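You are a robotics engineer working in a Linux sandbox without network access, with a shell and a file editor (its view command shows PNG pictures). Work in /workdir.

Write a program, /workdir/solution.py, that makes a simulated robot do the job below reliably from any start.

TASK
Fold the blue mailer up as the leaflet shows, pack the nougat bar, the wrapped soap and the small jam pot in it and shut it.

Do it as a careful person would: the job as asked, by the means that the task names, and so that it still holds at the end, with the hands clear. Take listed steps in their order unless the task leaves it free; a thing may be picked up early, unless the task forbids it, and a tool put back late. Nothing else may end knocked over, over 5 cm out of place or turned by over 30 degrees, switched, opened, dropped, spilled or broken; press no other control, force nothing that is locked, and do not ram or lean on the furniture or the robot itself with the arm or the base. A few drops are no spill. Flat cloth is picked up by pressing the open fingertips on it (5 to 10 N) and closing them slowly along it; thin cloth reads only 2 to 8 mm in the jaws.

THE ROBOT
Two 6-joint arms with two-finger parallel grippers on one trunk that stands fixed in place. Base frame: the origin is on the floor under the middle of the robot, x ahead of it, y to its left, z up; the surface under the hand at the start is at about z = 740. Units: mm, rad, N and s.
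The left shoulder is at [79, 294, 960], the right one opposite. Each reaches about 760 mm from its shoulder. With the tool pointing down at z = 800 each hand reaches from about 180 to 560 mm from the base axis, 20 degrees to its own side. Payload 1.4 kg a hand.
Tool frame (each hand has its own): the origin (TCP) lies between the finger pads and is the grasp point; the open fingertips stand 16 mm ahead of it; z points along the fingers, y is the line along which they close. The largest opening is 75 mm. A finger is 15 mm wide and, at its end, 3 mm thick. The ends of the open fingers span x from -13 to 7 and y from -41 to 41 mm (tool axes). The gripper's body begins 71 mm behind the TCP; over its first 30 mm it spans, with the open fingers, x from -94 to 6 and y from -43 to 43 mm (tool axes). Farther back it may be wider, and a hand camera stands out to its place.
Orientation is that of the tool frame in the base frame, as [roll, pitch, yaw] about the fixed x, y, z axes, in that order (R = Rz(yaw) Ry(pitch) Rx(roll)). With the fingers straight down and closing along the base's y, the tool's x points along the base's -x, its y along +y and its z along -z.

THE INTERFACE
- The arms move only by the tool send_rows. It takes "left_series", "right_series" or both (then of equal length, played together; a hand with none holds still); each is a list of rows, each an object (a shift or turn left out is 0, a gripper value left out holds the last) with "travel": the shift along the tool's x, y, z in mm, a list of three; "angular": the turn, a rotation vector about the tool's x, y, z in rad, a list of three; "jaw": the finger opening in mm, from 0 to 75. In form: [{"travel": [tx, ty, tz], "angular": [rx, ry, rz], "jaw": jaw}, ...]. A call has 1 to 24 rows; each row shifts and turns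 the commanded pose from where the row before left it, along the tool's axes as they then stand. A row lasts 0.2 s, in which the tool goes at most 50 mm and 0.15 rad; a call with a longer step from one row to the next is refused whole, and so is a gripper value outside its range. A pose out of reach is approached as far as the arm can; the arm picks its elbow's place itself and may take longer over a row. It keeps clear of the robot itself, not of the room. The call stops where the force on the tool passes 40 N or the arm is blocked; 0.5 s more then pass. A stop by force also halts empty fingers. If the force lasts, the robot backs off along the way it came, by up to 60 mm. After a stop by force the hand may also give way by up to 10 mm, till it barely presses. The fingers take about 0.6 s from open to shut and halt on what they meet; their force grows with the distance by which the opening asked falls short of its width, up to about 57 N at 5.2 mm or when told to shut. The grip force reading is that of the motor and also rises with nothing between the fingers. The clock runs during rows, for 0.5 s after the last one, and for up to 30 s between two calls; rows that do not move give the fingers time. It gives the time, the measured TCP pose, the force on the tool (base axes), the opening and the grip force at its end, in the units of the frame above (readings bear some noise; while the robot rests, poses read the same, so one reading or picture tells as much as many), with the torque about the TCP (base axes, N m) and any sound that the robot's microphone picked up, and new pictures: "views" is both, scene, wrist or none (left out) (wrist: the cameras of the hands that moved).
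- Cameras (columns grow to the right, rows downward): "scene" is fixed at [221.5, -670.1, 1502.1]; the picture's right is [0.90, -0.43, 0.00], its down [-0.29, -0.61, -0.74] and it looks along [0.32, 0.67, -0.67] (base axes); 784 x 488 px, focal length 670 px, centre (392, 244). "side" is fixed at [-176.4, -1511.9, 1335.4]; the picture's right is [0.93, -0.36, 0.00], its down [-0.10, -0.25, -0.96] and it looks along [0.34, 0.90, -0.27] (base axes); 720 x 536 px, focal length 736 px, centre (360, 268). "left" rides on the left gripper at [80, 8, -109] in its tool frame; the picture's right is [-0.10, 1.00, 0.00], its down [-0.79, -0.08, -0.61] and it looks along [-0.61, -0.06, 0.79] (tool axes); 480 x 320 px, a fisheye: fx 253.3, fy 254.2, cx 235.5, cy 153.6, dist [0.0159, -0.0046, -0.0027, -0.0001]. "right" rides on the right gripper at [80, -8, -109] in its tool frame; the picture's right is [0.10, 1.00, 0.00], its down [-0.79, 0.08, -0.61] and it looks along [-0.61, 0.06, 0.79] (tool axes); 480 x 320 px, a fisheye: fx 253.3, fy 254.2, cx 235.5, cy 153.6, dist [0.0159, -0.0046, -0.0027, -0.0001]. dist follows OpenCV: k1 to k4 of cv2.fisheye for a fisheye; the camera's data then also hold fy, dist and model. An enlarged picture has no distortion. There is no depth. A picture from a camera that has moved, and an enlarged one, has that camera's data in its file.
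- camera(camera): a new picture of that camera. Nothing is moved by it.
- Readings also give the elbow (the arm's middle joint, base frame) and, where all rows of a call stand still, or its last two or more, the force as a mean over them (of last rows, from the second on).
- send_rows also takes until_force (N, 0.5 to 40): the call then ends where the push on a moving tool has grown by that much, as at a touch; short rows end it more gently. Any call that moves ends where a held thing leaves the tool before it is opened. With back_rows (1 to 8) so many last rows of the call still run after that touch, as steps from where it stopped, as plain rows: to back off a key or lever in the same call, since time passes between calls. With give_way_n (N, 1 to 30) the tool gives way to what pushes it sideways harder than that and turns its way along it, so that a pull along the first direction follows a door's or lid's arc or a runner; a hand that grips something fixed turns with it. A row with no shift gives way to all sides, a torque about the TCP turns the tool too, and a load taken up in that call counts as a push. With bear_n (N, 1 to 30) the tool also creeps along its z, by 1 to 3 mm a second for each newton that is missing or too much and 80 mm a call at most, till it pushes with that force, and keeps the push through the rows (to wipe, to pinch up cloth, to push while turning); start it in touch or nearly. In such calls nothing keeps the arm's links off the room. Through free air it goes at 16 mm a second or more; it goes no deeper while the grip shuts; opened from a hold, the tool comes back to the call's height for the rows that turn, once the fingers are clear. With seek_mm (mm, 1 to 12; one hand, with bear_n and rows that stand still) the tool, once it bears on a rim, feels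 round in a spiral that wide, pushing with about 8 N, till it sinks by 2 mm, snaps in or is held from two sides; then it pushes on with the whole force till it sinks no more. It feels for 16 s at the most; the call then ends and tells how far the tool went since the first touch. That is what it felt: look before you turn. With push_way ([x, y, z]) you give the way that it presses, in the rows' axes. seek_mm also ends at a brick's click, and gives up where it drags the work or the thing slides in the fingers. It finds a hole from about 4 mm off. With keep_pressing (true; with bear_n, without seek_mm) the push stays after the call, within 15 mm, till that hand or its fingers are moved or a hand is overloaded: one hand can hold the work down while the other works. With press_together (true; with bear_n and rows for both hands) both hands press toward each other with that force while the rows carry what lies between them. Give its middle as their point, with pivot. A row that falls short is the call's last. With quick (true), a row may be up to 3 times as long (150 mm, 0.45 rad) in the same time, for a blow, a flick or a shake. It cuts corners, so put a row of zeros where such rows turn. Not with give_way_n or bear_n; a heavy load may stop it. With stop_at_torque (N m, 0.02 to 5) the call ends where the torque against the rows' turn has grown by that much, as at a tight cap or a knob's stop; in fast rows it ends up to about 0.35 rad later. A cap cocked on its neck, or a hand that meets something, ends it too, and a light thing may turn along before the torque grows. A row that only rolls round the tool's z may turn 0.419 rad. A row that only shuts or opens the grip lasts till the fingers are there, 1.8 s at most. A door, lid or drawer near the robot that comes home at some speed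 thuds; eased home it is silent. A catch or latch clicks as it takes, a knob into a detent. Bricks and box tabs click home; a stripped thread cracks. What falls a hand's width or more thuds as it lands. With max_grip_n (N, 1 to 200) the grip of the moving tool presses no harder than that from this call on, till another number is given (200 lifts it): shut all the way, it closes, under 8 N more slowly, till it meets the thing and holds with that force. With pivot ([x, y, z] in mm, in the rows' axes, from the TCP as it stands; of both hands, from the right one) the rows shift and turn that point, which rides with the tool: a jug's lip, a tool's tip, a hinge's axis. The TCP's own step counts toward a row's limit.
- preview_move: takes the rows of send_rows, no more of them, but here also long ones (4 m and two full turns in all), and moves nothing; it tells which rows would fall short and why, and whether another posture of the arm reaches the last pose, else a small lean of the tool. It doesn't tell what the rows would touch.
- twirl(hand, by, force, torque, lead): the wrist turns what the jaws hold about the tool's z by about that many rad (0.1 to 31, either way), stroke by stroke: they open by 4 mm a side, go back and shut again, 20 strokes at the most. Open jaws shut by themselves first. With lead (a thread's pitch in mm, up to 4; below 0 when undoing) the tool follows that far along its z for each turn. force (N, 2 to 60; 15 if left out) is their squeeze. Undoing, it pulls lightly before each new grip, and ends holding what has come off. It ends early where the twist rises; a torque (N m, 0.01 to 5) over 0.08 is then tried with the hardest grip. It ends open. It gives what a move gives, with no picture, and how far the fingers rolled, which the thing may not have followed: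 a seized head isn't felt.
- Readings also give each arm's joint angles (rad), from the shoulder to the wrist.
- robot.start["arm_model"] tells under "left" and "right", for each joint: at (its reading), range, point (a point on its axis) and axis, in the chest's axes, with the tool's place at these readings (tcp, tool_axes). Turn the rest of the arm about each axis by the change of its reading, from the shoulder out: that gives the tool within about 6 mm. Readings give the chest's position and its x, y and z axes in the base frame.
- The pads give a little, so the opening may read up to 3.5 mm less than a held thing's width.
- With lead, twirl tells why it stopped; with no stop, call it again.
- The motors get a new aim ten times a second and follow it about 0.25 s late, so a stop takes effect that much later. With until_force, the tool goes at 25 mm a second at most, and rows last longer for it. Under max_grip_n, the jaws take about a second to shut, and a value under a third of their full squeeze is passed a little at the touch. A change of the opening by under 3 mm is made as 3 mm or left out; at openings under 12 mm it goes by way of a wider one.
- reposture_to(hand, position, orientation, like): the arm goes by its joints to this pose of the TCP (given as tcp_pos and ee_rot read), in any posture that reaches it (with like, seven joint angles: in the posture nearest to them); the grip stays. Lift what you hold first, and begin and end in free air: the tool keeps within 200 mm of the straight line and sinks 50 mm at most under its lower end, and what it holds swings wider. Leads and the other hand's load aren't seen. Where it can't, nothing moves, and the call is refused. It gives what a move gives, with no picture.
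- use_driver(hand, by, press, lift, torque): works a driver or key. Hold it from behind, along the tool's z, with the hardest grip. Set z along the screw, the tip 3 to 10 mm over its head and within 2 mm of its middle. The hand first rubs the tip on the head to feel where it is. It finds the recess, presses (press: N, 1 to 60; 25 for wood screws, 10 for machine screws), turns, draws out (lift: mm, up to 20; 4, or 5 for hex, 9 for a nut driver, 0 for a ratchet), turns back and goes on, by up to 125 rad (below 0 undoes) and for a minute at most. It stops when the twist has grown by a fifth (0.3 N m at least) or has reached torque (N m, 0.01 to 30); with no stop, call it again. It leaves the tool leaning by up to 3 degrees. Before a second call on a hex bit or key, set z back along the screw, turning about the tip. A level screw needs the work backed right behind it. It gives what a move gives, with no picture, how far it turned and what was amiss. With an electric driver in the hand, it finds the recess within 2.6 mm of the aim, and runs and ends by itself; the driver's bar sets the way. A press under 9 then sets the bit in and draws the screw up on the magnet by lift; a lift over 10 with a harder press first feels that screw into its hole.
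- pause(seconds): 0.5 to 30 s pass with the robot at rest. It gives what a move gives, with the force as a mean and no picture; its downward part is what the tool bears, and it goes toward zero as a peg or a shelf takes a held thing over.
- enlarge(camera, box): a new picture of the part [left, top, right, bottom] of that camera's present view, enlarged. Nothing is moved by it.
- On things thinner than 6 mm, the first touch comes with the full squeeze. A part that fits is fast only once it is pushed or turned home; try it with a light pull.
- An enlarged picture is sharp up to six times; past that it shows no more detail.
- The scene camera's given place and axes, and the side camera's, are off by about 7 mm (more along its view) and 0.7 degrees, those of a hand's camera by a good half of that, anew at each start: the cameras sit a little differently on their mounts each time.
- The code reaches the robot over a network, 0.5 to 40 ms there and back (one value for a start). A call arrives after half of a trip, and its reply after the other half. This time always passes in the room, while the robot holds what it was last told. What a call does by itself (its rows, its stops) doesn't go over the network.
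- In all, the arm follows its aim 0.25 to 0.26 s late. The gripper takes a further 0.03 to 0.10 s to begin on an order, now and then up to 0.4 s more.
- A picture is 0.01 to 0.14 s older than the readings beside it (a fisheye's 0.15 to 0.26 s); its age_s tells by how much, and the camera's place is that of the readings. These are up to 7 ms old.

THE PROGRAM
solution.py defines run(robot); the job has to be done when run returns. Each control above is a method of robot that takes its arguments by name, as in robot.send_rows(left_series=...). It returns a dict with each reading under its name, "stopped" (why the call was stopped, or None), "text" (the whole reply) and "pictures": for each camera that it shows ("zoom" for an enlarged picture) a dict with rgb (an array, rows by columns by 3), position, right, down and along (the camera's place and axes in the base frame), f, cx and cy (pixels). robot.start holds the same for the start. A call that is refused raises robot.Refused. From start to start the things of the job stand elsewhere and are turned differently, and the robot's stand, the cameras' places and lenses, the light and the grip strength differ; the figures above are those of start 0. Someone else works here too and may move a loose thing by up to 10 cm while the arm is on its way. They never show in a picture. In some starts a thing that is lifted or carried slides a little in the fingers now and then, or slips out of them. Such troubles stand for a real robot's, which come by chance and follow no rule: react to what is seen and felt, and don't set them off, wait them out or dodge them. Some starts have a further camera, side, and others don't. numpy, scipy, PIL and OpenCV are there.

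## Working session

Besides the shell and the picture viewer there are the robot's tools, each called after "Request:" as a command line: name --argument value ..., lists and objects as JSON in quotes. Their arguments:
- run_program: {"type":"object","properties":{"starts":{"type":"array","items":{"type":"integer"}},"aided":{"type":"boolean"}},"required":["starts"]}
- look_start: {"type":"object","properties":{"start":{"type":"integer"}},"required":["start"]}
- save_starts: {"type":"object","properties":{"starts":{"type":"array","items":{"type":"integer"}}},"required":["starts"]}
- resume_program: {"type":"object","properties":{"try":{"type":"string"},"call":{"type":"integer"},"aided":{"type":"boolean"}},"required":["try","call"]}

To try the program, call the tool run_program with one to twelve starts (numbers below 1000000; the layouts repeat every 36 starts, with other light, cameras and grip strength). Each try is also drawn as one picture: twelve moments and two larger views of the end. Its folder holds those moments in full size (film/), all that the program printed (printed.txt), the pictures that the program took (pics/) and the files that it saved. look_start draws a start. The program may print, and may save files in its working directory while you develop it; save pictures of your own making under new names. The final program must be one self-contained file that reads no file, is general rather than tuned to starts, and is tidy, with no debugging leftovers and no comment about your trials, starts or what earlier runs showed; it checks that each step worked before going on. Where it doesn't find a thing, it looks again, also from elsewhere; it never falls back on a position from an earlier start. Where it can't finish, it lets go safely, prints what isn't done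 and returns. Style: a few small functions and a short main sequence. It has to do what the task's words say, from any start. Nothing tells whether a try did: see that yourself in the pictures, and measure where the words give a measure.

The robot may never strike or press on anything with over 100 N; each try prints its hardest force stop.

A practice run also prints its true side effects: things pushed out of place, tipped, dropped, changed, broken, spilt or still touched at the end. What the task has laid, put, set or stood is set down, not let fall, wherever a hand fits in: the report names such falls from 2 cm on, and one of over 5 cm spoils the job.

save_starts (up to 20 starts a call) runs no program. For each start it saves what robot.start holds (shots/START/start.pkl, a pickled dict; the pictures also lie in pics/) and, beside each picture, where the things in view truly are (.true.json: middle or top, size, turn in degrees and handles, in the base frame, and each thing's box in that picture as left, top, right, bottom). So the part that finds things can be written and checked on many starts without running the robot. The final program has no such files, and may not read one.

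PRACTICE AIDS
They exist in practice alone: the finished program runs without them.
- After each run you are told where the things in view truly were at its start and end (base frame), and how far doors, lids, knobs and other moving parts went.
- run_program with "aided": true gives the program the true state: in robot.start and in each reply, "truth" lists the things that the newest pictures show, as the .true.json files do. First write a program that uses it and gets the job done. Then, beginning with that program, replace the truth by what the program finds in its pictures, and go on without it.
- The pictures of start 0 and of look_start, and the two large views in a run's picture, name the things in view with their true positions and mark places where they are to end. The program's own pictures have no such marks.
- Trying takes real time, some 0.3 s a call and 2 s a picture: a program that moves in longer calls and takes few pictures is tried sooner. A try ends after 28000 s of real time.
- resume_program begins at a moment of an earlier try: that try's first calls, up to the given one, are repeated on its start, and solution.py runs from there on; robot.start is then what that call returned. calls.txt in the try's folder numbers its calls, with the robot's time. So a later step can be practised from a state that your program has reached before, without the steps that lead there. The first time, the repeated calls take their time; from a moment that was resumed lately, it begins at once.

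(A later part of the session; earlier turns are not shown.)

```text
truly, parts that move: blue mailer front wall turns from 90 (shut) to 0 (open) degrees: 0 at the start, 0 to 52.1 on the way, 11.8 at the end; blue mailer right front ear turns from 90 (shut) to 0 (open) degrees: -0 at the start, -0 to -0 on the way, 0 at the end; blue mailer left front ear turns from 90 (shut) to 0 (open) degrees: -0 at the start, -0 to -0 on the way, 0 at the end; blue mailer right outer wall turns from 90 (shut) to 0 (open) degrees: -0 at the start, -0 to 0.7 on the way, 0.2 at the end; blue mailer left outer wall turns from 90 (shut) to 0 (open) degrees: -0 at the start, -0 to 0.7 on the way, 0.2 at the end; blue mailer right wall top turns from 90 (shut) to 0 (open) degrees: 0 at the start, 0 to 0 on the way, -0 at the end; blue mailer left wall top turns from 90 (shut) to 0 (open) degrees: 0 at the start, 0 to 0 on the way, 0 at the end; blue mailer right inner wall turns from 90 (shut) to 0 (open) degrees: 0 at the start, 0 to 0 on the way, -0 at the end
Stopped: the front wall could not be raised. Not done: folding it, packing the goods, shutting the lid

start 48: the program ran to its end; ended at 334 s after 222 calls; force stops 1, the hardest at 42 N; side effects: none; picture: runs/075_start48/film.png
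truly, at the start (base frame, mm): blue mailer middle [382.0, -132.0, 741.0], turned -85.0 degrees; nougat bar middle [708.0, 197.0, 748.0], turned -157.0 degrees; blue mailer inside top [386.0, -132.0, 743.0], turned -85.0 degrees; wrapped soap middle [549.0, 117.0, 750.0], turned 129.0 degrees; small jam pot middle [385.0, 209.0, 755.0], turned 110.0 degrees; blue mailer front wall middle [296.0, -141.0, 741.0], turned to -0.0 degrees (shut 90.0, open 0.0); blue mailer left front ear middle [286.0, -26.0, 741.0], turned to -0.0 degrees (shut 90.0, open 0.0); blue mailer left outer wall middle [371.0, -9.0, 741.0], turned to -0.0 degrees (shut 90.0, open 0.0); blue mailer left wall top middle [368.0, 25.0, 741.0], turned to 0.0 degrees (shut 90.0, open 0.0); blue mailer right front ear middle [308.0, -255.0, 741.0], turned to -0.0 degrees (shut 90.0, open 0.0); blue mailer back wall middle [469.0, -124.0, 741.0], turned to -0.0 degrees (shut 90.0, open 0.0); blue mailer left inner wall middle [365.0, 58.0, 741.0], turned to 0.0 degrees (shut 90.0, open 0.0); blue mailer left back ear middle [457.0, -10.0, 741.0], turned to 0.0 degrees (shut 90.0, open 0.0); blue mailer right outer wall middle [394.0, -256.0, 741.0], turned to -0.0 degrees (shut 90.0, open 0.0); blue mailer right wall top middle [397.0, -290.0, 741.0], turned to 0.0 degrees (shut 90.0, open 0.0); blue mailer right back ear middle [478.0, -239.0, 741.0], turned to 0.0 degrees (shut 90.0, open 0.0)
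truly, at the end (base frame, mm): blue mailer middle [406.0, -177.0, 741.0], turned -98.0 degrees; nougat bar middle [708.0, 197.0, 748.0], turned -157.0 degrees; blue mailer inside top [410.0, -178.0, 743.0], turned -98.0 degrees; wrapped soap middle [549.0, 117.0, 750.0], turned 129.0 degrees; small jam pot middle [385.0, 209.0, 755.0], turned 110.0 degrees; blue mailer right lid wing middle [457.0, -290.0, 858.0], turned to 0.3 degrees (shut 90.0, open 0.0); blue mailer right wall top middle [393.0, -267.0, 803.0], turned to 74.3 degrees (shut 90.0, open 0.0); blue mailer right front ear middle [358.0, -262.0, 774.0], turned to 89.6 degrees (shut 90.0, open 0.0); blue mailer right outer wall middle [393.0, -270.0, 772.0], turned to 89.7 degrees (shut 90.0, open 0.0); blue mailer right inner wall middle [394.0, -263.0, 774.0], turned to 104.8 degrees (shut 90.0, open 0.0); blue mailer right back ear middle [427.0, -271.0, 773.0], turned to 89.5 degrees (shut 90.0, open 0.0); blue mailer tuck flap middle [478.0, -187.0, 939.0], turned to 0.5 degrees (shut 90.0, open 0.0); blue mailer lid middle [471.0, -186.0, 857.0], turned to -0.2 degrees (shut 90.0, open 0.0); blue mailer front wall middle [346.0, -169.0, 771.0], turned to 82.8 degrees (shut 90.0, open 0.0); blue mailer back wall middle [464.0, -185.0, 772.0], turned to 85.4 degrees (shut 90.0, open 0.0); blue mailer left front ear middle [384.0, -82.0, 774.0], turned to 87.2 degrees (shut 90.0, open 0.0)
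truly, parts that move: blue mailer front wall turns from 90 (shut) to 0 (open) degrees: -0 at the start, -0 to 137.7 on the way, 82.8 at the end; blue mailer left front ear turns from 90 (shut) to 0 (open) degrees: -0 at the start, -2.3 to 164.9 on the way, 87.2 at the end; blue mailer left outer wall turns from 90 (shut) to 0 (open) degrees: -0 at the start, -2.9 to 90.5 on the way, 51.7 at the end; blue mailer left wall top turns from 90 (shut) to 0 (open) degrees: 0 at the start, -0.5 to 60.5 on the way, 31.4 at the end; blue mailer right front ear turns from 90 (shut) to 0 (open) degrees: -0 at the start, -2.4 to 172 on the way, 89.6 at the end; blue mailer back wall turns from 90 (shut) to 0 (open) degrees: -0 at the start, -1.2 to 92.4 on the way, 85.4 at the end; blue mailer left inner wall turns from 90 (shut) to 0 (open) degrees: 0 at the start, -0.1 to 124.3 on the way, 72.2 at the end; blue mailer left back ear turns from 90 (shut) to 0 (open) degrees: 0 at the start, -2.3 to 172 on the way, 88.3 at the end
Stopped: the right hand met something. Not done: folding it, packing the goods, shutting the lid

start 50: the program ran to its end; ended at 329 s after 223 calls; force stops 0; side effects: none; picture: runs/075_start50/film.png
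truly, at the start (base frame, mm): blue mailer middle [340.0, -13.0, 741.0], turned -85.0 degrees; nougat bar middle [656.0, 179.0, 748.0], turned 156.0 degrees; blue mailer inside top [344.0, -12.0, 743.0], turned -85.0 degrees; wrapped soap middle [426.0, 208.0, 750.0], turned -96.0 degrees; small jam pot middle [552.0, 200.0, 755.0], turned -74.0 degrees; blue mailer front wall middle [253.0, -20.0, 741.0], turned to 0.0 degrees (shut 90.0, open 0.0); blue mailer right front ear middle [264.0, -134.0, 741.0], turned to -0.0 degrees (shut 90.0, open 0.0); blue mailer left inner wall middle [324.0, 178.0, 741.0], turned to 0.0 degrees (shut 90.0, open 0.0); blue mailer right outer wall middle [350.0, -136.0, 741.0], turned to -0.0 degrees (shut 90.0, open 0.0); blue mailer left front ear middle [245.0, 95.0, 741.0], turned to -0.0 degrees (shut 90.0, open 0.0); blue mailer left wall top middle [327.0, 145.0, 741.0], turned to 0.0 degrees (shut 90.0, open 0.0); blue mailer right wall top middle [352.0, -170.0, 741.0], turned to 0.0 degrees (shut 90.0, open 0.0); blue mailer back wall middle [427.0, -6.0, 741.0], turned to -0.0 degrees (shut 90.0, open 0.0); blue mailer left outer wall middle [330.0, 111.0, 741.0], turned to -0.0 degrees (shut 90.0, open 0.0); blue mailer right inner wall middle [355.0, -203.0, 741.0], turned to 0.0 degrees (shut 90.0, open 0.0); blue mailer left back ear middle [416.0, 109.0, 741.0], turned to 0.0 degrees (shut 90.0, open 0.0)
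truly, at the end (base frame, mm): blue mailer middle [397.0, -184.0, 741.0], turned -100.0 degrees; nougat bar middle [656.0, 179.0, 748.0], turned 156.0 degrees; blue mailer inside top [401.0, -185.0, 743.0], turned -100.0 degrees; wrapped soap middle [426.0, 208.0, 750.0], turned -96.0 degrees; small jam pot middle [552.0, 200.0, 755.0], turned -74.0 degrees; blue mailer right wall top middle [375.0, -313.0, 793.0], turned to 37.8 degrees (shut 90.0, open 0.0); blue mailer right inner wall middle [380.0, -286.0, 807.0], turned to 69.0 degrees (shut 90.0, open 0.0); blue mailer right lid wing middle [464.0, -302.0, 854.0], turned to 0.2 degrees (shut 90.0, open 0.0); blue mailer right front ear middle [332.0, -266.0, 779.0], turned to 85.2 degrees (shut 90.0, open 0.0); blue mailer right outer wall middle [378.0, -295.0, 766.0], turned to 51.7 degrees (shut 90.0, open 0.0); blue mailer right back ear middle [421.0, -280.0, 776.0], turned to 88.2 degrees (shut 90.0, open 0.0); blue mailer tuck flap middle [503.0, -202.0, 933.0], turned to 0.5 degrees (shut 90.0, open 0.0); blue mailer lid middle [482.0, -199.0, 854.0], turned to -0.6 degrees (shut 90.0, open 0.0); blue mailer front wall middle [327.0, -172.0, 767.0], turned to 59.3 degrees (shut 90.0, open 0.0); blue mailer back wall middle [461.0, -195.0, 771.0], turned to 75.7 degrees (shut 90.0, open 0.0); blue mailer left front ear middle [364.0, -86.0, 779.0], turned to 86.8 degrees (shut 90.0, open 0.0)
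truly, parts that move: blue mailer front wall turns from 90 (shut) to 0 (open) degrees: 0 at the start, 0 to 138.1 on the way, 59.3 at the end; blue mailer right front ear turns from 90 (shut) to 0 (open) degrees: -0 at the start, -2.6 to 172 on the way, 85.2 at the end; blue mailer left inner wall turns from 90 (shut) to 0 (open) degrees: 0 at the start, -0.9 to 125.5 on the way, 72.8 at the end; blue mailer right outer wall turns from 90 (shut) to 0 (open) degrees: -0 at the start, -1 to 90.4 on the way, 51.7 at the end; blue mailer left front ear turns from 90 (shut) to 0 (open) degrees: -0 at the start, -2.6 to 166.5 on the way, 86.8 at the end; blue mailer left wall top turns from 90 (shut) to 0 (open) degrees: 0 at the start, -1.5 to 60.7 on the way, 32.1 at the end; blue mailer right wall top turns from 90 (shut) to 0 (open) degrees: 0 at the start, 0 to 71.5 on the way, 37.8 at the end; blue mailer back wall turns from 90 (shut) to 0 (open) degrees: -0 at the start, -0.4 to 92.4 on the way, 75.7 at the end
Stopped: the tabs of the right wall did not click. Not done: folding it, packing the goods, shutting the lid

start 52: the program ran to its end; ended at 505 s after 332 calls; force stops 1, the hardest at 40 N; side effects: none; picture: runs/075_start52/film.png
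truly, at the start (base frame, mm): blue mailer middle [425.0, -99.0, 741.0], turned -119.0 degrees; nougat bar middle [448.0, 190.0, 748.0], turned 6.0 degrees; blue mailer inside top [428.0, -101.0, 743.0], turned -119.0 degrees; wrapped soap middle [566.0, 181.0, 750.0], turned -170.0 degrees; small jam pot middle [300.0, 142.0, 755.0], turned -18.0 degrees; blue mailer right front ear middle [294.0, -158.0, 741.0], turned to -0.0 degrees (shut 90.0, open 0.0); blue mailer front wall middle [349.0, -57.0, 741.0], turned to 0.0 degrees (shut 90.0, open 0.0); blue mailer right outer wall middle [364.0, -208.0, 741.0], turned to -0.0 degrees (shut 90.0, open 0.0); blue mailer right wall top middle [348.0, -237.0, 741.0], turned to 0.0 degrees (shut 90.0, open 0.0); blue mailer right inner wall middle [332.0, -266.0, 741.0], turned to 0.0 degrees (shut 90.0, open 0.0); blue mailer left front ear middle [406.0, 43.0, 741.0], turned to -0.0 degrees (shut 90.0, open 0.0); blue mailer right back ear middle [444.0, -241.0, 741.0], turned to 0.0 degrees (shut 90.0, open 0.0); blue mailer back wall middle [501.0, -141.0, 741.0], turned to -0.0 degrees (shut 90.0, open 0.0); blue mailer left inner wall middle [518.0, 68.0, 741.0], turned to 0.0 degrees (shut 90.0, open 0.0); blue mailer left wall top middle [501.0, 39.0, 741.0], turned to 0.0 degrees (shut 90.0, open 0.0); blue mailer left outer wall middle [485.0, 9.0, 741.0], turned to -0.0 degrees (shut 90.0, open 0.0)
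truly, at the end (base frame, mm): blue mailer middle [399.0, -89.0, 741.0], turned -90.0 degrees; blue mailer right wall top middle [399.0, -179.0, 803.0], turned to 82.5 degrees (shut 90.0, open 0.0); blue mailer right outer wall middle [399.0, -183.0, 772.0], turned to 89.6 degrees (shut 90.0, open 0.0); blue mailer right inner wall middle [399.0, -176.0, 773.0], turned to 96.7 degrees (shut 90.0, open 0.0); blue mailer right lid wing middle [399.0, -170.0, 778.0], turned to 92.3 degrees (shut 90.0, open 0.0); blue mailer lid middle [399.0, -89.0, 801.0], turned to 90.5 degrees (shut 90.0, open 0.0); blue mailer front wall middle [342.0, -89.0, 772.0], turned to 89.1 degrees (shut 90.0, open 0.0); blue mailer tuck flap middle [345.0, -89.0, 772.0], turned to 89.1 degrees (shut 90.0, open 0.0); blue mailer back wall middle [455.0, -89.0, 772.0], turned to 91.3 degrees (shut 90.0, open 0.0); blue mailer left wall top middle [399.0, 1.0, 803.0], turned to 80.9 degrees (shut 90.0, open 0.0); blue mailer left outer wall middle [399.0, 4.0, 772.0], turned to 89.6 degrees (shut 90.0, open 0.0); blue mailer left lid wing middle [399.0, -12.0, 779.0], turned to 103.3 degrees (shut 90.0, open 0.0); blue mailer left inner wall middle [399.0, -3.0, 774.0], turned to 98.4 degrees (shut 90.0, open 0.0)
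truly, parts that move: blue mailer right front ear turns from 90 (shut) to 0 (open) degrees: -0 at the start, -4.4 to 172 on the way, 89.5 at the end; blue mailer front wall turns from 90 (shut) to 0 (open) degrees: 0 at the start, -0.4 to 139.5 on the way, 89.1 at the end; blue mailer right outer wall turns from 90 (shut) to 0 (open) degrees: -0 at the start, -1.4 to 90.4 on the way, 89.6 at the end; blue mailer right wall top turns from 90 (shut) to 0 (open) degrees: 0 at the start, 0 to 99.2 on the way, 82.5 at the end; blue mailer right inner wall turns from 90 (shut) to 0 (open) degrees: 0 at the start, 0 to 107.6 on the way, 96.7 at the end; blue mailer left front ear turns from 90 (shut) to 0 (open) degrees: -0 at the start, -4.4 to 165.3 on the way, 89.5 at the end; blue mailer right back ear turns from 90 (shut) to 0 (open) degrees: 0 at the start, -1.2 to 172 on the way, 89.5 at the end; blue mailer back wall turns from 90 (shut) to 0 (open) degrees: -0 at the start, -1.3 to 91.3 on the way, 91.3 at the end
The mailer is folded, packed and shut.

start 55: the program ran to its end; ended at 499 s after 320 calls; force stops 0; side effects: none; picture: runs/075_start55/film.png
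truly, at the start (base frame, mm): blue mailer middle [381.0, -303.0, 741.0], turned -71.0 degrees; nougat bar middle [452.0, -13.0, 748.0], turned -91.0 degrees; blue mailer inside top [385.0, -301.0, 743.0], turned -71.0 degrees; wrapped soap middle [354.0, 19.0, 750.0], turned -147.0 degrees; small jam pot middle [553.0, 20.0, 755.0], turned 0.0 degrees; blue mailer left front ear middle [262.0, -222.0, 741.0], turned to -0.0 degrees (shut 90.0, open 0.0); blue mailer front wall middle [299.0, -331.0, 741.0], turned to 0.0 degrees (shut 90.0, open 0.0); blue mailer left outer wall middle [340.0, -186.0, 741.0], turned to -0.0 degrees (shut 90.0, open 0.0); blue mailer left wall top middle [329.0, -154.0, 741.0], turned to 0.0 degrees (shut 90.0, open 0.0); blue mailer left inner wall middle [318.0, -122.0, 741.0], turned to 0.0 degrees (shut 90.0, open 0.0); blue mailer left back ear middle [424.0, -166.0, 741.0], turned to 0.0 degrees (shut 90.0, open 0.0); blue mailer back wall middle [463.0, -274.0, 741.0], turned to -0.0 degrees (shut 90.0, open 0.0); blue mailer right front ear middle [338.0, -439.0, 741.0], turned to -0.0 degrees (shut 90.0, open 0.0); blue mailer right outer wall middle [422.0, -420.0, 741.0], turned to -0.0 degrees (shut 90.0, open 0.0); blue mailer right wall top middle [433.0, -452.0, 741.0], turned to 0.0 degrees (shut 90.0, open 0.0); blue mailer right back ear middle [500.0, -383.0, 741.0], turned to 0.0 degrees (shut 90.0, open 0.0)
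truly, at the end (base frame, mm): blue mailer middle [391.0, -85.0, 741.0], turned -91.0 degrees; blue mailer right wall top middle [390.0, -175.0, 803.0], turned to 81.7 degrees (shut 90.0, open 0.0); blue mailer right outer wall middle [390.0, -179.0, 772.0], turned to 89.6 degrees (shut 90.0, open 0.0); blue mailer right inner wall middle [390.0, -172.0, 773.0], turned to 97.6 degrees (shut 90.0, open 0.0); blue mailer right lid wing middle [390.0, -166.0, 780.0], turned to 93.8 degrees (shut 90.0, open 0.0); blue mailer lid middle [391.0, -85.0, 802.0], turned to 89.3 degrees (shut 90.0, open 0.0); blue mailer tuck flap middle [337.0, -85.0, 774.0], turned to 90.3 degrees (shut 90.0, open 0.0); blue mailer front wall middle [334.0, -85.0, 772.0], turned to 89.1 degrees (shut 90.0, open 0.0); blue mailer back wall middle [447.0, -86.0, 772.0], turned to 91.3 degrees (shut 90.0, open 0.0); blue mailer left wall top middle [392.0, 5.0, 803.0], turned to 79.7 degrees (shut 90.0, open 0.0); blue mailer left lid wing middle [391.0, -8.0, 780.0], turned to 103.3 degrees (shut 90.0, open 0.0); blue mailer left outer wall middle [392.0, 8.0, 772.0], turned to 89.6 degrees (shut 90.0, open 0.0)
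truly, parts that move: blue mailer left front ear turns from 90 (shut) to 0 (open) degrees: -0 at the start, -3.2 to 166.2 on the way, 89.5 at the end; blue mailer front wall turns from 90 (shut) to 0 (open) degrees: 0 at the start, 0 to 138.7 on the way, 89.1 at the end; blue mailer left outer wall turns from 90 (shut) to 0 (open) degrees: -0 at the start, -4.9 to 90.5 on the way, 89.6 at the end; blue mailer left wall top turns from 90 (shut) to 0 (open) degrees: 0 at the start, -0.6 to 79.8 on the way, 79.7 at the end; blue mailer left inner wall turns from 90 (shut) to 0 (open) degrees: 0 at the start, -0.2 to 124.6 on the way, 99.5 at the end; blue mailer left back ear turns from 90 (shut) to 0 (open) degrees: 0 at the start, -0.9 to 171.9 on the way, 89.5 at the end; blue mailer back wall turns from 90 (shut) to 0 (open) degrees: -0 at the start, -1 to 91.3 on the way, 91.3 at the end; blue mailer right front ear turns from 90 (shut) to 0 (open) degrees: -0 at the start, -3.2 to 172 on the way, 89.5 at the end
The mailer is folded, packed and shut.

start 58: the program ran to its end; ended at 487 s after 306 calls; force stops 0; side effects: none; picture: runs/075_start58/film.png
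truly, at the start (base frame, mm): blue mailer middle [390.0, -164.0, 741.0], turned -57.0 degrees; nougat bar middle [546.0, 125.0, 748.0], turned 122.0 degrees; blue mailer inside top [393.0, -162.0, 743.0], turned -57.0 degrees; wrapped soap middle [418.0, 125.0, 750.0], turned 22.0 degrees; small jam pot middle [300.0, 171.0, 755.0], turned -115.0 degrees; blue mailer left outer wall middle [323.0, -60.0, 741.0], turned to -0.0 degrees (shut 90.0, open 0.0); blue mailer left front ear middle [256.0, -113.0, 741.0], turned to -0.0 degrees (shut 90.0, open 0.0); blue mailer left wall top middle [305.0, -31.0, 741.0], turned to 0.0 degrees (shut 90.0, open 0.0); blue mailer front wall middle [317.0, -211.0, 741.0], turned to 0.0 degrees (shut 90.0, open 0.0); blue mailer left inner wall middle [287.0, -3.0, 741.0], turned to 0.0 degrees (shut 90.0, open 0.0); blue mailer left back ear middle [400.0, -21.0, 741.0], turned to 0.0 degrees (shut 90.0, open 0.0); blue mailer back wall middle [463.0, -117.0, 741.0], turned to -0.0 degrees (shut 90.0, open 0.0); blue mailer left lid wing middle [479.0, 17.0, 741.0], turned to 0.0 degrees (shut 90.0, open 0.0); blue mailer right front ear middle [379.0, -307.0, 741.0], turned to -0.0 degrees (shut 90.0, open 0.0); blue mailer right outer wall middle [457.0, -269.0, 741.0], turned to -0.0 degrees (shut 90.0, open 0.0); blue mailer lid middle [535.0, -71.0, 741.0], turned to -0.0 degrees (shut 90.0, open 0.0)
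truly, at the end (base frame, mm): blue mailer right wall top middle [390.0, -183.0, 803.0], turned to 81.6 degrees (shut 90.0, open 0.0); blue mailer right outer wall middle [390.0, -186.0, 772.0], turned to 89.6 degrees (shut 90.0, open 0.0); blue mailer right inner wall middle [390.0, -179.0, 774.0], turned to 97.7 degrees (shut 90.0, open 0.0); blue mailer right lid wing middle [390.0, -174.0, 778.0], turned to 91.9 degrees (shut 90.0, open 0.0); blue mailer lid middle [391.0, -93.0, 800.0], turned to 91.2 degrees (shut 90.0, open 0.0); blue mailer front wall middle [334.0, -92.0, 772.0], turned to 89.1 degrees (shut 90.0, open 0.0); blue mailer tuck flap middle [337.0, -92.0, 771.0], turned to 88.4 degrees (shut 90.0, open 0.0); blue mailer back wall middle [446.0, -93.0, 772.0], turned to 91.3 degrees (shut 90.0, open 0.0); blue mailer left wall top middle [391.0, -3.0, 803.0], turned to 79.8 degrees (shut 90.0, open 0.0); blue mailer left outer wall middle [391.0, 1.0, 772.0], turned to 89.6 degrees (shut 90.0, open 0.0); blue mailer left lid wing middle [392.0, -16.0, 778.0], turned to 103.3 degrees (shut 90.0, open 0.0); blue mailer left inner wall middle [391.0, -6.0, 774.0], turned to 99.4 degrees (shut 90.0, open 0.0)
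truly, parts that move: blue mailer left outer wall turns from 90 (shut) to 0 (open) degrees: -0 at the start, -5.6 to 90.5 on the way, 89.6 at the end; blue mailer left front ear turns from 90 (shut) to 0 (open) degrees: -0 at the start, -3.4 to 165.4 on the way, 89.5 at the end; blue mailer left wall top turns from 90 (shut) to 0 (open) degrees: 0 at the start, -1.1 to 79.9 on the way, 79.8 at the end; blue mailer front wall turns from 90 (shut) to 0 (open) degrees: 0 at the start, 0 to 138.9 on the way, 89.1 at the end; blue mailer left inner wall turns from 90 (shut) to 0 (open) degrees: 0 at the start, -0.6 to 124 on the way, 99.4 at the end; blue mailer left back ear turns from 90 (shut) to 0 (open) degrees: 0 at the start, -1.1 to 172 on the way, 89.5 at the end; blue mailer back wall turns from 90 (shut) to 0 (open) degrees: -0 at the start, -1.2 to 91.3 on the way, 91.3 at the end; blue mailer left lid wing turns from 90 (shut) to 0 (open) degrees: 0 at the start, 0 to 172 on the way, 103.3 at the end
The mailer is folded, packed and shut.

start 59: the program ran to its end; ended at 146 s after 112 calls; force stops 5, the hardest at 80 N; side effects: none; picture: runs/075_start59/film.png
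truly, at the start (base frame, mm): blue mailer middle [476.0, -27.0, 741.0], turned -123.0 degrees; nougat bar middle [618.0, 273.0, 748.0], turned -73.0 degrees; blue mailer inside top [479.0, -30.0, 743.0], turned -123.0 degrees; wrapped soap middle [621.0, 179.0, 750.0], turned 69.0 degrees; small jam pot middle [426.0, 239.0, 755.0], turned 30.0 degrees; blue mailer right front ear middle [342.0, -78.0, 741.0], turned to -0.0 degrees (shut 90.0, open 0.0); blue mailer front wall middle [403.0, 19.0, 741.0], turned to 0.0 degrees (shut 90.0, open 0.0); blue mailer right outer wall middle [409.0, -132.0, 741.0], turned to -0.0 degrees (shut 90.0, open 0.0); blue mailer right wall top middle [391.0, -160.0, 741.0], turned to 0.0 degrees (shut 90.0, open 0.0); blue mailer left front ear middle [465.0, 116.0, 741.0], turned to -0.0 degrees (shut 90.0, open 0.0); blue mailer right inner wall middle [373.0, -189.0, 741.0], turned to 0.0 degrees (shut 90.0, open 0.0); blue mailer right back ear middle [486.0, -170.0, 741.0], turned to 0.0 degrees (shut 90.0, open 0.0); blue mailer left wall top middle [561.0, 106.0, 741.0], turned to 0.0 degrees (shut 90.0, open 0.0); blue mailer left inner wall middle [579.0, 134.0, 741.0], turned to 0.0 degrees (shut 90.0, open 0.0); blue mailer left outer wall middle [542.0, 77.0, 741.0], turned to 0.0 degrees (shut 90.0, open 0.0); blue mailer back wall middle [549.0, -74.0, 741.0], turned to -0.0 degrees (shut 90.0, open 0.0)
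truly, at the end (base frame, mm): blue mailer middle [531.0, -27.0, 742.0], turned -130.0 degrees; nougat bar middle [618.0, 273.0, 748.0], turned -73.0 degrees; blue mailer inside top [534.0, -29.0, 743.0], turned -130.0 degrees; wrapped soap middle [647.0, 200.0, 750.0], turned 67.0 degrees; small jam pot middle [426.0, 239.0, 755.0], turned 30.0 degrees; blue mailer right inner wall middle [409.0, -174.0, 742.0], turned to 0.0 degrees (shut 90.0, open 0.0); blue mailer right wall top middle [430.0, -148.0, 742.0], turned to -0.0 degrees (shut 90.0, open 0.0); blue mailer right outer wall middle [452.0, -122.0, 742.0], turned to 0.0 degrees (shut 90.0, open 0.0); blue mailer right back ear middle [524.0, -170.0, 742.0], turned to 0.1 degrees (shut 90.0, open 0.0); blue mailer right front ear middle [394.0, -62.0, 753.0], turned to 0.4 degrees (shut 90.0, open 0.0); blue mailer right lid wing middle [598.0, -218.0, 742.0], turned to 0.1 degrees (shut 90.0, open 0.0); blue mailer left front ear middle [541.0, 115.0, 753.0], turned to 0.1 degrees (shut 90.0, open 0.0)
truly, parts that move: blue mailer right front ear turns from 90 (shut) to 0 (open) degrees: -0 at the start, -0 to 0.4 on the way, 0.4 at the end; blue mailer front wall turns from 90 (shut) to 0 (open) degrees: 0 at the start, 0 to 48.4 on the way, 22.8 at the end; blue mailer right outer wall turns from 90 (shut) to 0 (open) degrees: -0 at the start, -0 to 1.4 on the way, 0 at the end; blue mailer right wall top turns from 90 (shut) to 0 (open) degrees: 0 at the start, 0 to 0 on the way, -0 at the end; blue mailer left front ear turns from 90 (shut) to 0 (open) degrees: -0 at the start, -0 to 0.1 on the way, 0.1 at the end; blue mailer right inner wall turns from 90 (shut) to 0 (open) degrees: 0 at the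 start, 0 to 0 on the way, 0 at the end; blue mailer right back ear turns from 90 (shut) to 0 (open) degrees: 0 at the start, 0 to 0.1 on the way, 0.1 at the end; blue mailer left wall top turns from 90 (shut) to 0 (open) degrees: 0 at the start, 0 to 0.2 on the way, 0.2 at the end
Stopped: the right hand met something. Not done: folding it, packing the goods, shutting the lid

start 60: the program ran to its end; ended at 350 s after 272 calls; force stops 2, the hardest at 40 N; side effects: none; picture: runs/075_start60/film.png
truly, at the start (base frame, mm): blue mailer middle [468.0, -321.0, 741.0], turned -71.0 degrees; nougat bar middle [713.0, 8.0, 748.0], turned 112.0 degrees; blue mailer inside top [472.0, -320.0, 743.0], turned -71.0 degrees; wrapped soap middle [512.0, 6.0, 750.0], turned 34.0 degrees; small jam pot middle [486.0, 124.0, 755.0], turned 117.0 degrees; blue mailer left front ear middle [350.0, -240.0, 741.0], turned to -0.0 degrees (shut 90.0, open 0.0); blue mailer left inner wall middle [407.0, -140.0, 741.0], turned to 0.0 degrees (shut 90.0, open 0.0); blue mailer left wall top middle [417.0, -172.0, 741.0], turned to 0.0 degrees (shut 90.0, open 0.0); blue mailer left outer wall middle [428.0, -204.0, 741.0], turned to -0.0 degrees (shut 90.0, open 0.0); blue mailer front wall middle [386.0, -349.0, 741.0], turned to 0.0 degrees (shut 90.0, open 0.0); blue mailer left back ear middle [512.0, -185.0, 741.0], turned to 0.0 degrees (shut 90.0, open 0.0); blue mailer back wall middle [551.0, -293.0, 741.0], turned to -0.0 degrees (shut 90.0, open 0.0); blue mailer right front ear middle [423.0, -458.0, 741.0], turned to -0.0 degrees (shut 90.0, open 0.0); blue mailer left lid wing middle [599.0, -167.0, 741.0], turned to 0.0 degrees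 (shut 90.0, open 0.0); blue mailer right outer wall middle [508.0, -439.0, 741.0], turned to -0.0 degrees (shut 90.0, open 0.0)
truly, at the end (base frame, mm): blue mailer middle [495.0, -387.0, 742.0], turned -99.0 degrees; nougat bar middle [713.0, 8.0, 748.0], turned 112.0 degrees; blue mailer inside top [499.0, -388.0, 743.0], turned -99.0 degrees; wrapped soap middle [512.0, 6.0, 750.0], turned 34.0 degrees; small jam pot middle [486.0, 124.0, 755.0], turned 117.0 degrees; blue mailer front wall middle [413.0, -374.0, 756.0], turned to 28.6 degrees (shut 90.0, open 0.0); blue mailer right front ear middle [396.0, -488.0, 755.0], turned to -0.0 degrees (shut 90.0, open 0.0); blue mailer left front ear middle [432.0, -261.0, 755.0], turned to -0.0 degrees (shut 90.0, open 0.0); blue mailer right outer wall middle [475.0, -509.0, 742.0], turned to 0.2 degrees (shut 90.0, open 0.0); blue mailer right wall top middle [470.0, -543.0, 742.0], turned to -0.0 degrees (shut 90.0, open 0.0); blue mailer right inner wall middle [465.0, -576.0, 742.0], turned to 0.0 degrees (shut 90.0, open 0.0); blue mailer left outer wall middle [514.0, -265.0, 742.0], turned to 0.1 degrees (shut 90.0, open 0.0); blue mailer left wall top middle [520.0, -231.0, 742.0], turned to 0.0 degrees (shut 90.0, open 0.0); blue mailer back wall middle [581.0, -401.0, 742.0], turned to -0.0 degrees (shut 90.0, open 0.0); blue mailer right back ear middle [561.0, -514.0, 742.0], turned to 0.4 degrees (shut 90.0, open 0.0); blue mailer left inner wall middle [525.0, -198.0, 742.0], turned to 0.0 degrees (shut 90.0, open 0.0)
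truly, parts that move: blue mailer left front ear turns from 90 (shut) to 0 (open) degrees: -0 at the start, -0 to -0 on the way, -0 at the end; blue mailer left inner wall turns from 90 (shut) to 0 (open) degrees: 0 at the start, 0 to 0 on the way, 0 at the end; blue mailer left wall top turns from 90 (shut) to 0 (open) degrees: 0 at the start, 0 to 0 on the way, 0 at the end; blue mailer left outer wall turns from 90 (shut) to 0 (open) degrees: -0 at the start, -0 to 0.2 on the way, 0.1 at the end; blue mailer front wall turns from 90 (shut) to 0 (open) degrees: 0 at the start, 0 to 63.7 on the way, 28.6 at the end; blue mailer left back ear turns from 90 (shut) to 0 (open) degrees: 0 at the start, 0 to 0.1 on the way, 0.1 at the end; blue mailer back wall turns from 90 (shut) to 0 (open) degrees: -0 at the start, -0.9 to 0.6 on the way, -0 at the end; blue mailer right front ear turns from 90 (shut) to 0 (open) degrees: -0 at the start, -0 to -0 on the way, -0 at the end
Stopped: the front wall could not be raised. Not done: folding it, packing the goods, shutting the lid

start 65: the program ran to its end; ended at 833 s after 545 calls; force stops 0; side effects: none; picture: runs/075_start65/film.png
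truly, at the start (base frame, mm): blue mailer middle [480.0, -230.0, 741.0], turned -83.0 degrees; nougat bar middle [700.0, 3.0, 748.0], turned -179.0 degrees; blue mailer inside top [484.0, -230.0, 743.0], turned -83.0 degrees; wrapped soap middle [390.0, 33.0, 750.0], turned -30.0 degrees; small jam pot middle [517.0, 113.0, 755.0], turned 152.0 degrees; blue mailer front wall middle [394.0, -241.0, 741.0], turned to 0.0 degrees (shut 90.0, open 0.0); blue mailer left front ear middle [381.0, -127.0, 741.0], turned to -0.0 degrees (shut 90.0, open 0.0); blue mailer left outer wall middle [465.0, -107.0, 741.0], turned to -0.0 degrees (shut 90.0, open 0.0); blue mailer right front ear middle [409.0, -355.0, 741.0], turned to -0.0 degrees (shut 90.0, open 0.0); blue mailer left wall top middle [460.0, -73.0, 741.0], turned to 0.0 degrees (shut 90.0, open 0.0); blue mailer left inner wall middle [456.0, -40.0, 741.0], turned to 0.0 degrees (shut 90.0, open 0.0); blue mailer right outer wall middle [495.0, -353.0, 741.0], turned to -0.0 degrees (shut 90.0, open 0.0); blue mailer back wall middle [566.0, -220.0, 741.0], turned to -0.0 degrees (shut 90.0, open 0.0); blue mailer left back ear middle [551.0, -106.0, 741.0], turned to 0.0 degrees (shut 90.0, open 0.0); blue mailer right wall top middle [499.0, -387.0, 741.0], turned to 0.0 degrees (shut 90.0, open 0.0); blue mailer right back ear middle [579.0, -334.0, 741.0], turned to 0.0 degrees (shut 90.0, open 0.0)
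truly, at the end (base frame, mm): blue mailer middle [402.0, -181.0, 741.0], turned -131.0 degrees; nougat bar middle [701.0, 2.0, 748.0], turned -179.0 degrees; blue mailer inside top [405.0, -184.0, 743.0], turned -131.0 degrees; wrapped soap middle [434.0, -150.0, 753.0], turned -40.0 degrees; small jam pot middle [408.0, 74.0, 762.0], turned 88.0 degrees; blue mailer right lid wing middle [377.0, -298.0, 858.0], turned to 0.2 degrees (shut 90.0, open 0.0); blue mailer right wall top middle [343.0, -249.0, 803.0], turned to 80.8 degrees (shut 90.0, open 0.0); blue mailer tuck flap middle [446.0, -220.0, 939.0], turned to 0.6 degrees (shut 90.0, open 0.0); blue mailer right outer wall middle [340.0, -252.0, 772.0], turned to 89.6 degrees (shut 90.0, open 0.0); blue mailer lid middle [446.0, -219.0, 857.0], turned to 0.1 degrees (shut 90.0, open 0.0); blue mailer back wall middle [445.0, -219.0, 772.0], turned to 89.1 degrees (shut 90.0, open 0.0); blue mailer front wall middle [359.0, -144.0, 772.0], turned to 89.1 degrees (shut 90.0, open 0.0); blue mailer left lid wing middle [514.0, -141.0, 858.0], turned to 0.0 degrees (shut 90.0, open 0.0); blue mailer left wall top middle [461.0, -113.0, 803.0], turned to 78.9 degrees (shut 90.0, open 0.0); blue mailer left inner wall middle [459.0, -116.0, 774.0], turned to 100.3 degrees (shut 90.0, open 0.0); blue mailer left back ear middle [485.0, -134.0, 771.0], turned to 89.5 degrees (shut 90.0, open 0.0)
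truly, parts that move: blue mailer front wall turns from 90 (shut) to 0 (open) degrees: 0 at the start, 0 to 136.8 on the way, 89.1 at the end; blue mailer left front ear turns from 90 (shut) to 0 (open) degrees: -0 at the start, -1.5 to 165.7 on the way, 89.5 at the end; blue mailer left outer wall turns from 90 (shut) to 0 (open) degrees: -0 at the start, -3.5 to 90.5 on the way, 89.6 at the end; blue mailer right front ear turns from 90 (shut) to 0 (open) degrees: -0 at the start, -1.5 to 172 on the way, 89.5 at the end; blue mailer left wall top turns from 90 (shut) to 0 (open) degrees: 0 at the start, -0.1 to 79.6 on the way, 78.9 at the end; blue mailer left inner wall turns from 90 (shut) to 0 (open) degrees: 0 at the start, 0 to 124.9 on the way, 100.3 at the end; blue mailer right outer wall turns from 90 (shut) to 0 (open) degrees: -0 at the start, -1.2 to 90.4 on the way, 89.6 at the end; blue mailer back wall turns from 90 (shut) to 0 (open) degrees: -0 at the start, -2 to 90.4 on the way, 89.1 at the end
Stopped: not packed: nougat bar, jam pot. Not done: packing the goods, shutting the lid

start 71: the program ran to its end; ended at 746 s after 479 calls; force stops 0; side effects: none; picture: runs/075_start71/film.png
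truly, at the start (base frame, mm): blue mailer middle [425.0, -181.0, 741.0], turned -101.0 degrees; nougat bar middle [761.0, 147.0, 748.0], turned -63.0 degrees; blue mailer inside top [429.0, -182.0, 743.0], turned -101.0 degrees; wrapped soap middle [453.0, 91.0, 750.0], turned -162.0 degrees; small jam pot middle [591.0, 83.0, 755.0], turned -2.0 degrees; blue mailer front wall middle [340.0, -164.0, 741.0], turned to -0.0 degrees (shut 90.0, open 0.0); blue mailer left front ear middle [364.0, -51.0, 741.0], turned to -0.0 degrees (shut 90.0, open 0.0); blue mailer right front ear middle [319.0, -277.0, 741.0], turned to -0.0 degrees (shut 90.0, open 0.0); blue mailer left outer wall middle [450.0, -59.0, 741.0], turned to -0.0 degrees (shut 90.0, open 0.0); blue mailer right outer wall middle [401.0, -303.0, 741.0], turned to -0.0 degrees (shut 90.0, open 0.0); blue mailer back wall middle [511.0, -198.0, 741.0], turned to -0.0 degrees (shut 90.0, open 0.0); blue mailer left wall top middle [456.0, -26.0, 741.0], turned to 0.0 degrees (shut 90.0, open 0.0); blue mailer right wall top middle [394.0, -336.0, 741.0], turned to 0.0 degrees (shut 90.0, open 0.0); blue mailer left back ear middle [532.0, -85.0, 741.0], turned to 0.0 degrees (shut 90.0, open 0.0); blue mailer right back ear middle [487.0, -310.0, 741.0], turned to 0.0 degrees (shut 90.0, open 0.0); blue mailer left inner wall middle [463.0, 6.0, 741.0], turned to 0.0 degrees (shut 90.0, open 0.0)
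truly, at the end (base frame, mm): blue mailer middle [398.0, -184.0, 741.0], turned -130.0 degrees; nougat bar middle [762.0, 147.0, 748.0], turned -64.0 degrees; blue mailer inside top [402.0, -187.0, 743.0], turned -130.0 degrees; wrapped soap middle [429.0, -151.0, 753.0], turned 139.0 degrees; small jam pot middle [369.0, -216.0, 758.0], turned -21.0 degrees; blue mailer right lid wing middle [375.0, -302.0, 858.0], turned to 0.7 degrees (shut 90.0, open 0.0); blue mailer right wall top middle [340.0, -253.0, 803.0], turned to 80.3 degrees (shut 90.0, open 0.0); blue mailer tuck flap middle [444.0, -223.0, 939.0], turned to 0.4 degrees (shut 90.0, open 0.0); blue mailer right outer wall middle [338.0, -256.0, 772.0], turned to 89.6 degrees (shut 90.0, open 0.0); blue mailer right inner wall middle [342.0, -250.0, 774.0], turned to 98.9 degrees (shut 90.0, open 0.0); blue mailer lid middle [443.0, -222.0, 857.0], turned to -0.1 degrees (shut 90.0, open 0.0); blue mailer back wall middle [442.0, -221.0, 772.0], turned to 89.1 degrees (shut 90.0, open 0.0); blue mailer front wall middle [355.0, -147.0, 772.0], turned to 89.2 degrees (shut 90.0, open 0.0); blue mailer left lid wing middle [511.0, -143.0, 858.0], turned to 0.0 degrees (shut 90.0, open 0.0); blue mailer left wall top middle [457.0, -116.0, 803.0], turned to 81.0 degrees (shut 90.0, open 0.0); blue mailer left inner wall middle [455.0, -119.0, 774.0], turned to 98.3 degrees (shut 90.0, open 0.0)
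truly, parts that move: blue mailer front wall turns from 90 (shut) to 0 (open) degrees: -0 at the start, -0 to 138.3 on the way, 89.2 at the end; blue mailer left front ear turns from 90 (shut) to 0 (open) degrees: -0 at the start, -2.8 to 165.9 on the way, 89.5 at the end; blue mailer right front ear turns from 90 (shut) to 0 (open) degrees: -0 at the start, -2.9 to 172 on the way, 89.5 at the end; blue mailer left outer wall turns from 90 (shut) to 0 (open) degrees: -0 at the start, -3.3 to 90.5 on the way, 89.6 at the end; blue mailer right outer wall turns from 90 (shut) to 0 (open) degrees: -0 at the start, -1.2 to 90.4 on the way, 89.6 at the end; blue mailer back wall turns from 90 (shut) to 0 (open) degrees: -0 at the start, -1.9 to 92.4 on the way, 89.1 at the end; blue mailer left wall top turns from 90 (shut) to 0 (open) degrees: 0 at the start, 0 to 81 on the way, 81 at the end; blue mailer right wall top turns from 90 (shut) to 0 (open) degrees: 0 at the start, 0 to 98 on the way, 80.3 at the end
Stopped: not packed: nougat bar. Not done: packing the goods, shutting the lid
```

```bash
cd /workdir; for d in $(ls -d runs/075_*); do echo "== $d $(tail -1 $d/printed.txt | cut -c1-150)"; grep -E "FAIL|CRASH|MOVED|END|passed its limit|blocked" $d/log.txt | cut -c1-170; done
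```

```text
== runs/075_start44 Stopped: the back wall would not stay upright. Not done: folding it, packing the goods, shutting the lid
FAIL Stuck('the back wall would not stay upright')
END bar[486,140,8]y116t0 soap[684,50,10]y136t0 pot[680,146,15]y-144t0
== runs/075_start46 Stopped: not packed: nougat bar. Not done: packing the goods, shutting the lid
   MOVED 153 wrapped soap [497.0, 14.0, 750.0] [510.0, 42.0, 750.0]
   MOVED 153 small jam pot [417.0, -14.0, 755.0] [438.0, 64.0, 755.0]
FAIL Stuck('not packed: nougat bar')
END bar[773,19,8]y93t0 soap[422,-150,13]y142t0 pot[363,-218,18]y-15t0
== runs/075_start47 Stopped: the front wall could not be raised. Not done: folding it, packing the goods, shutting the lid
   TEXT 150 stopped in row 6 (right hand): the force on the tool passed its limit at 40 N (the readings are from after the stop); the commanded pose is now the me
   MOVED 174 small jam pot [560.0, 26.0, 755.0] [565.0, 26.0, 755.0]
   MOVED 189 small jam pot [565.0, 26.0, 755.0] [573.0, 25.0, 755.0]
FAIL Stuck('the front wall could not be raised')
END bar[494,120,8]y67t0 soap[675,66,10]y96t0 pot[573,25,15]y-175t0
== runs/075_start48 Stopped: the right hand met something. Not done: folding it, packing the goods, shutting the lid
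   TEXT 212 stopped in row 5 (right hand): the force on the tool passed its limit at 42 N (the readings are from after the stop); the commanded pose is now the me
FAIL Blocked('the right hand met something')
END bar[708,197,8]y-157t0 soap[549,117,10]y129t0 pot[385,209,15]y110t0
== runs/075_start50 Stopped: the tabs of the right wall did not click. Not done: folding it, packing the goods, shutting the lid
FAIL Stuck('the tabs of the right wall did not click')
END bar[656,179,8]y156t0 soap[426,208,10]y-96t0 pot[552,200,15]y-74t0
== runs/075_start52 The mailer is folded, packed and shut.
   TEXT 73 stopped in row 1 (right hand): the force on the tool passed its limit at 40 N (the readings are from after the stop); the commanded pose is now the me
END bar[401,-90,11]y0t0 soap[401,-46,13]y-179t0 pot[397,-137,18]y60t0
== runs/075_start55 The mailer is folded, packed and shut.
   MOVED 138 nougat bar [452.0, -13.0, 748.0] [484.0, 69.0, 748.0]
END bar[394,-84,11]y-1t0 soap[396,-39,13]y177t0 pot[387,-130,18]y28t0
== runs/075_start58 The mailer is folded, packed and shut.
END bar[392,-94,11]y179t0 soap[391,-47,13]y-1t0 pot[387,-142,18]y-58t0
== runs/075_start59 Stopped: the right hand met something. Not done: folding it, packing the goods, shutting the lid
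   TEXT 74 stopped in row 7 (right hand): the force on the tool passed its limit at 47 N (the readings are from after the stop); the commanded pose is now the me
   TEXT 82 stopped in row 7 (right hand): the force on the tool passed its limit at 44 N (the readings are from after the stop); the commanded pose is now the me
   TEXT 90 stopped in row 7 (right hand): the force on the tool passed its limit at 67 N (the readings are from after the stop); the commanded pose is now the me
   TEXT 98 stopped in row 7 (right hand): the force on the tool passed its limit at 80 N (the readings are from after the stop); the commanded pose is now the me
   MOVED 98 wrapped soap [621.0, 179.0, 750.0] [647.0, 200.0, 750.0]
   TEXT 100 stopped in row 3 (right hand): the force on the tool passed its limit at 40 N (the readings are from after the stop); the commanded pose is now the me
FAIL Blocked('the right hand met something')
END bar[618,273,8]y-73t0 soap[647,200,10]y67t0 pot[426,239,15]y30t0
== runs/075_start60 Stopped: the front wall could not be raised. Not done: folding it, packing the goods, shutting the lid
   TEXT 83 stopped in row 7 (right hand): the force on the tool passed its limit at 40 N (the readings are from after the stop); the commanded pose is now the me
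   TEXT 90 stopped in row 3 (right hand): the force on the tool passed its limit at 40 N (the readings are from after the stop); the commanded pose is now the me
FAIL Stuck('the front wall could not be raised')
END bar[713,8,8]y112t0 soap[512,6,10]y34t0 pot[486,124,15]y117t0
== runs/075_start65 Stopped: not packed: nougat bar, jam pot. Not done: packing the goods, shutting the lid
FAIL Stuck('not packed: nougat bar, jam pot')
END bar[701,2,8]y-179t0 soap[434,-150,13]y-40t0 pot[408,74,22]y88t89
== runs/075_start71 Stopped: not packed: nougat bar. Not done: packing the goods, shutting the lid
FAIL Stuck('not packed: nougat bar')
END bar[762,147,8]y-64t0 soap[429,-151,13]y139t0 pot[369,-216,18]y-21t0
```

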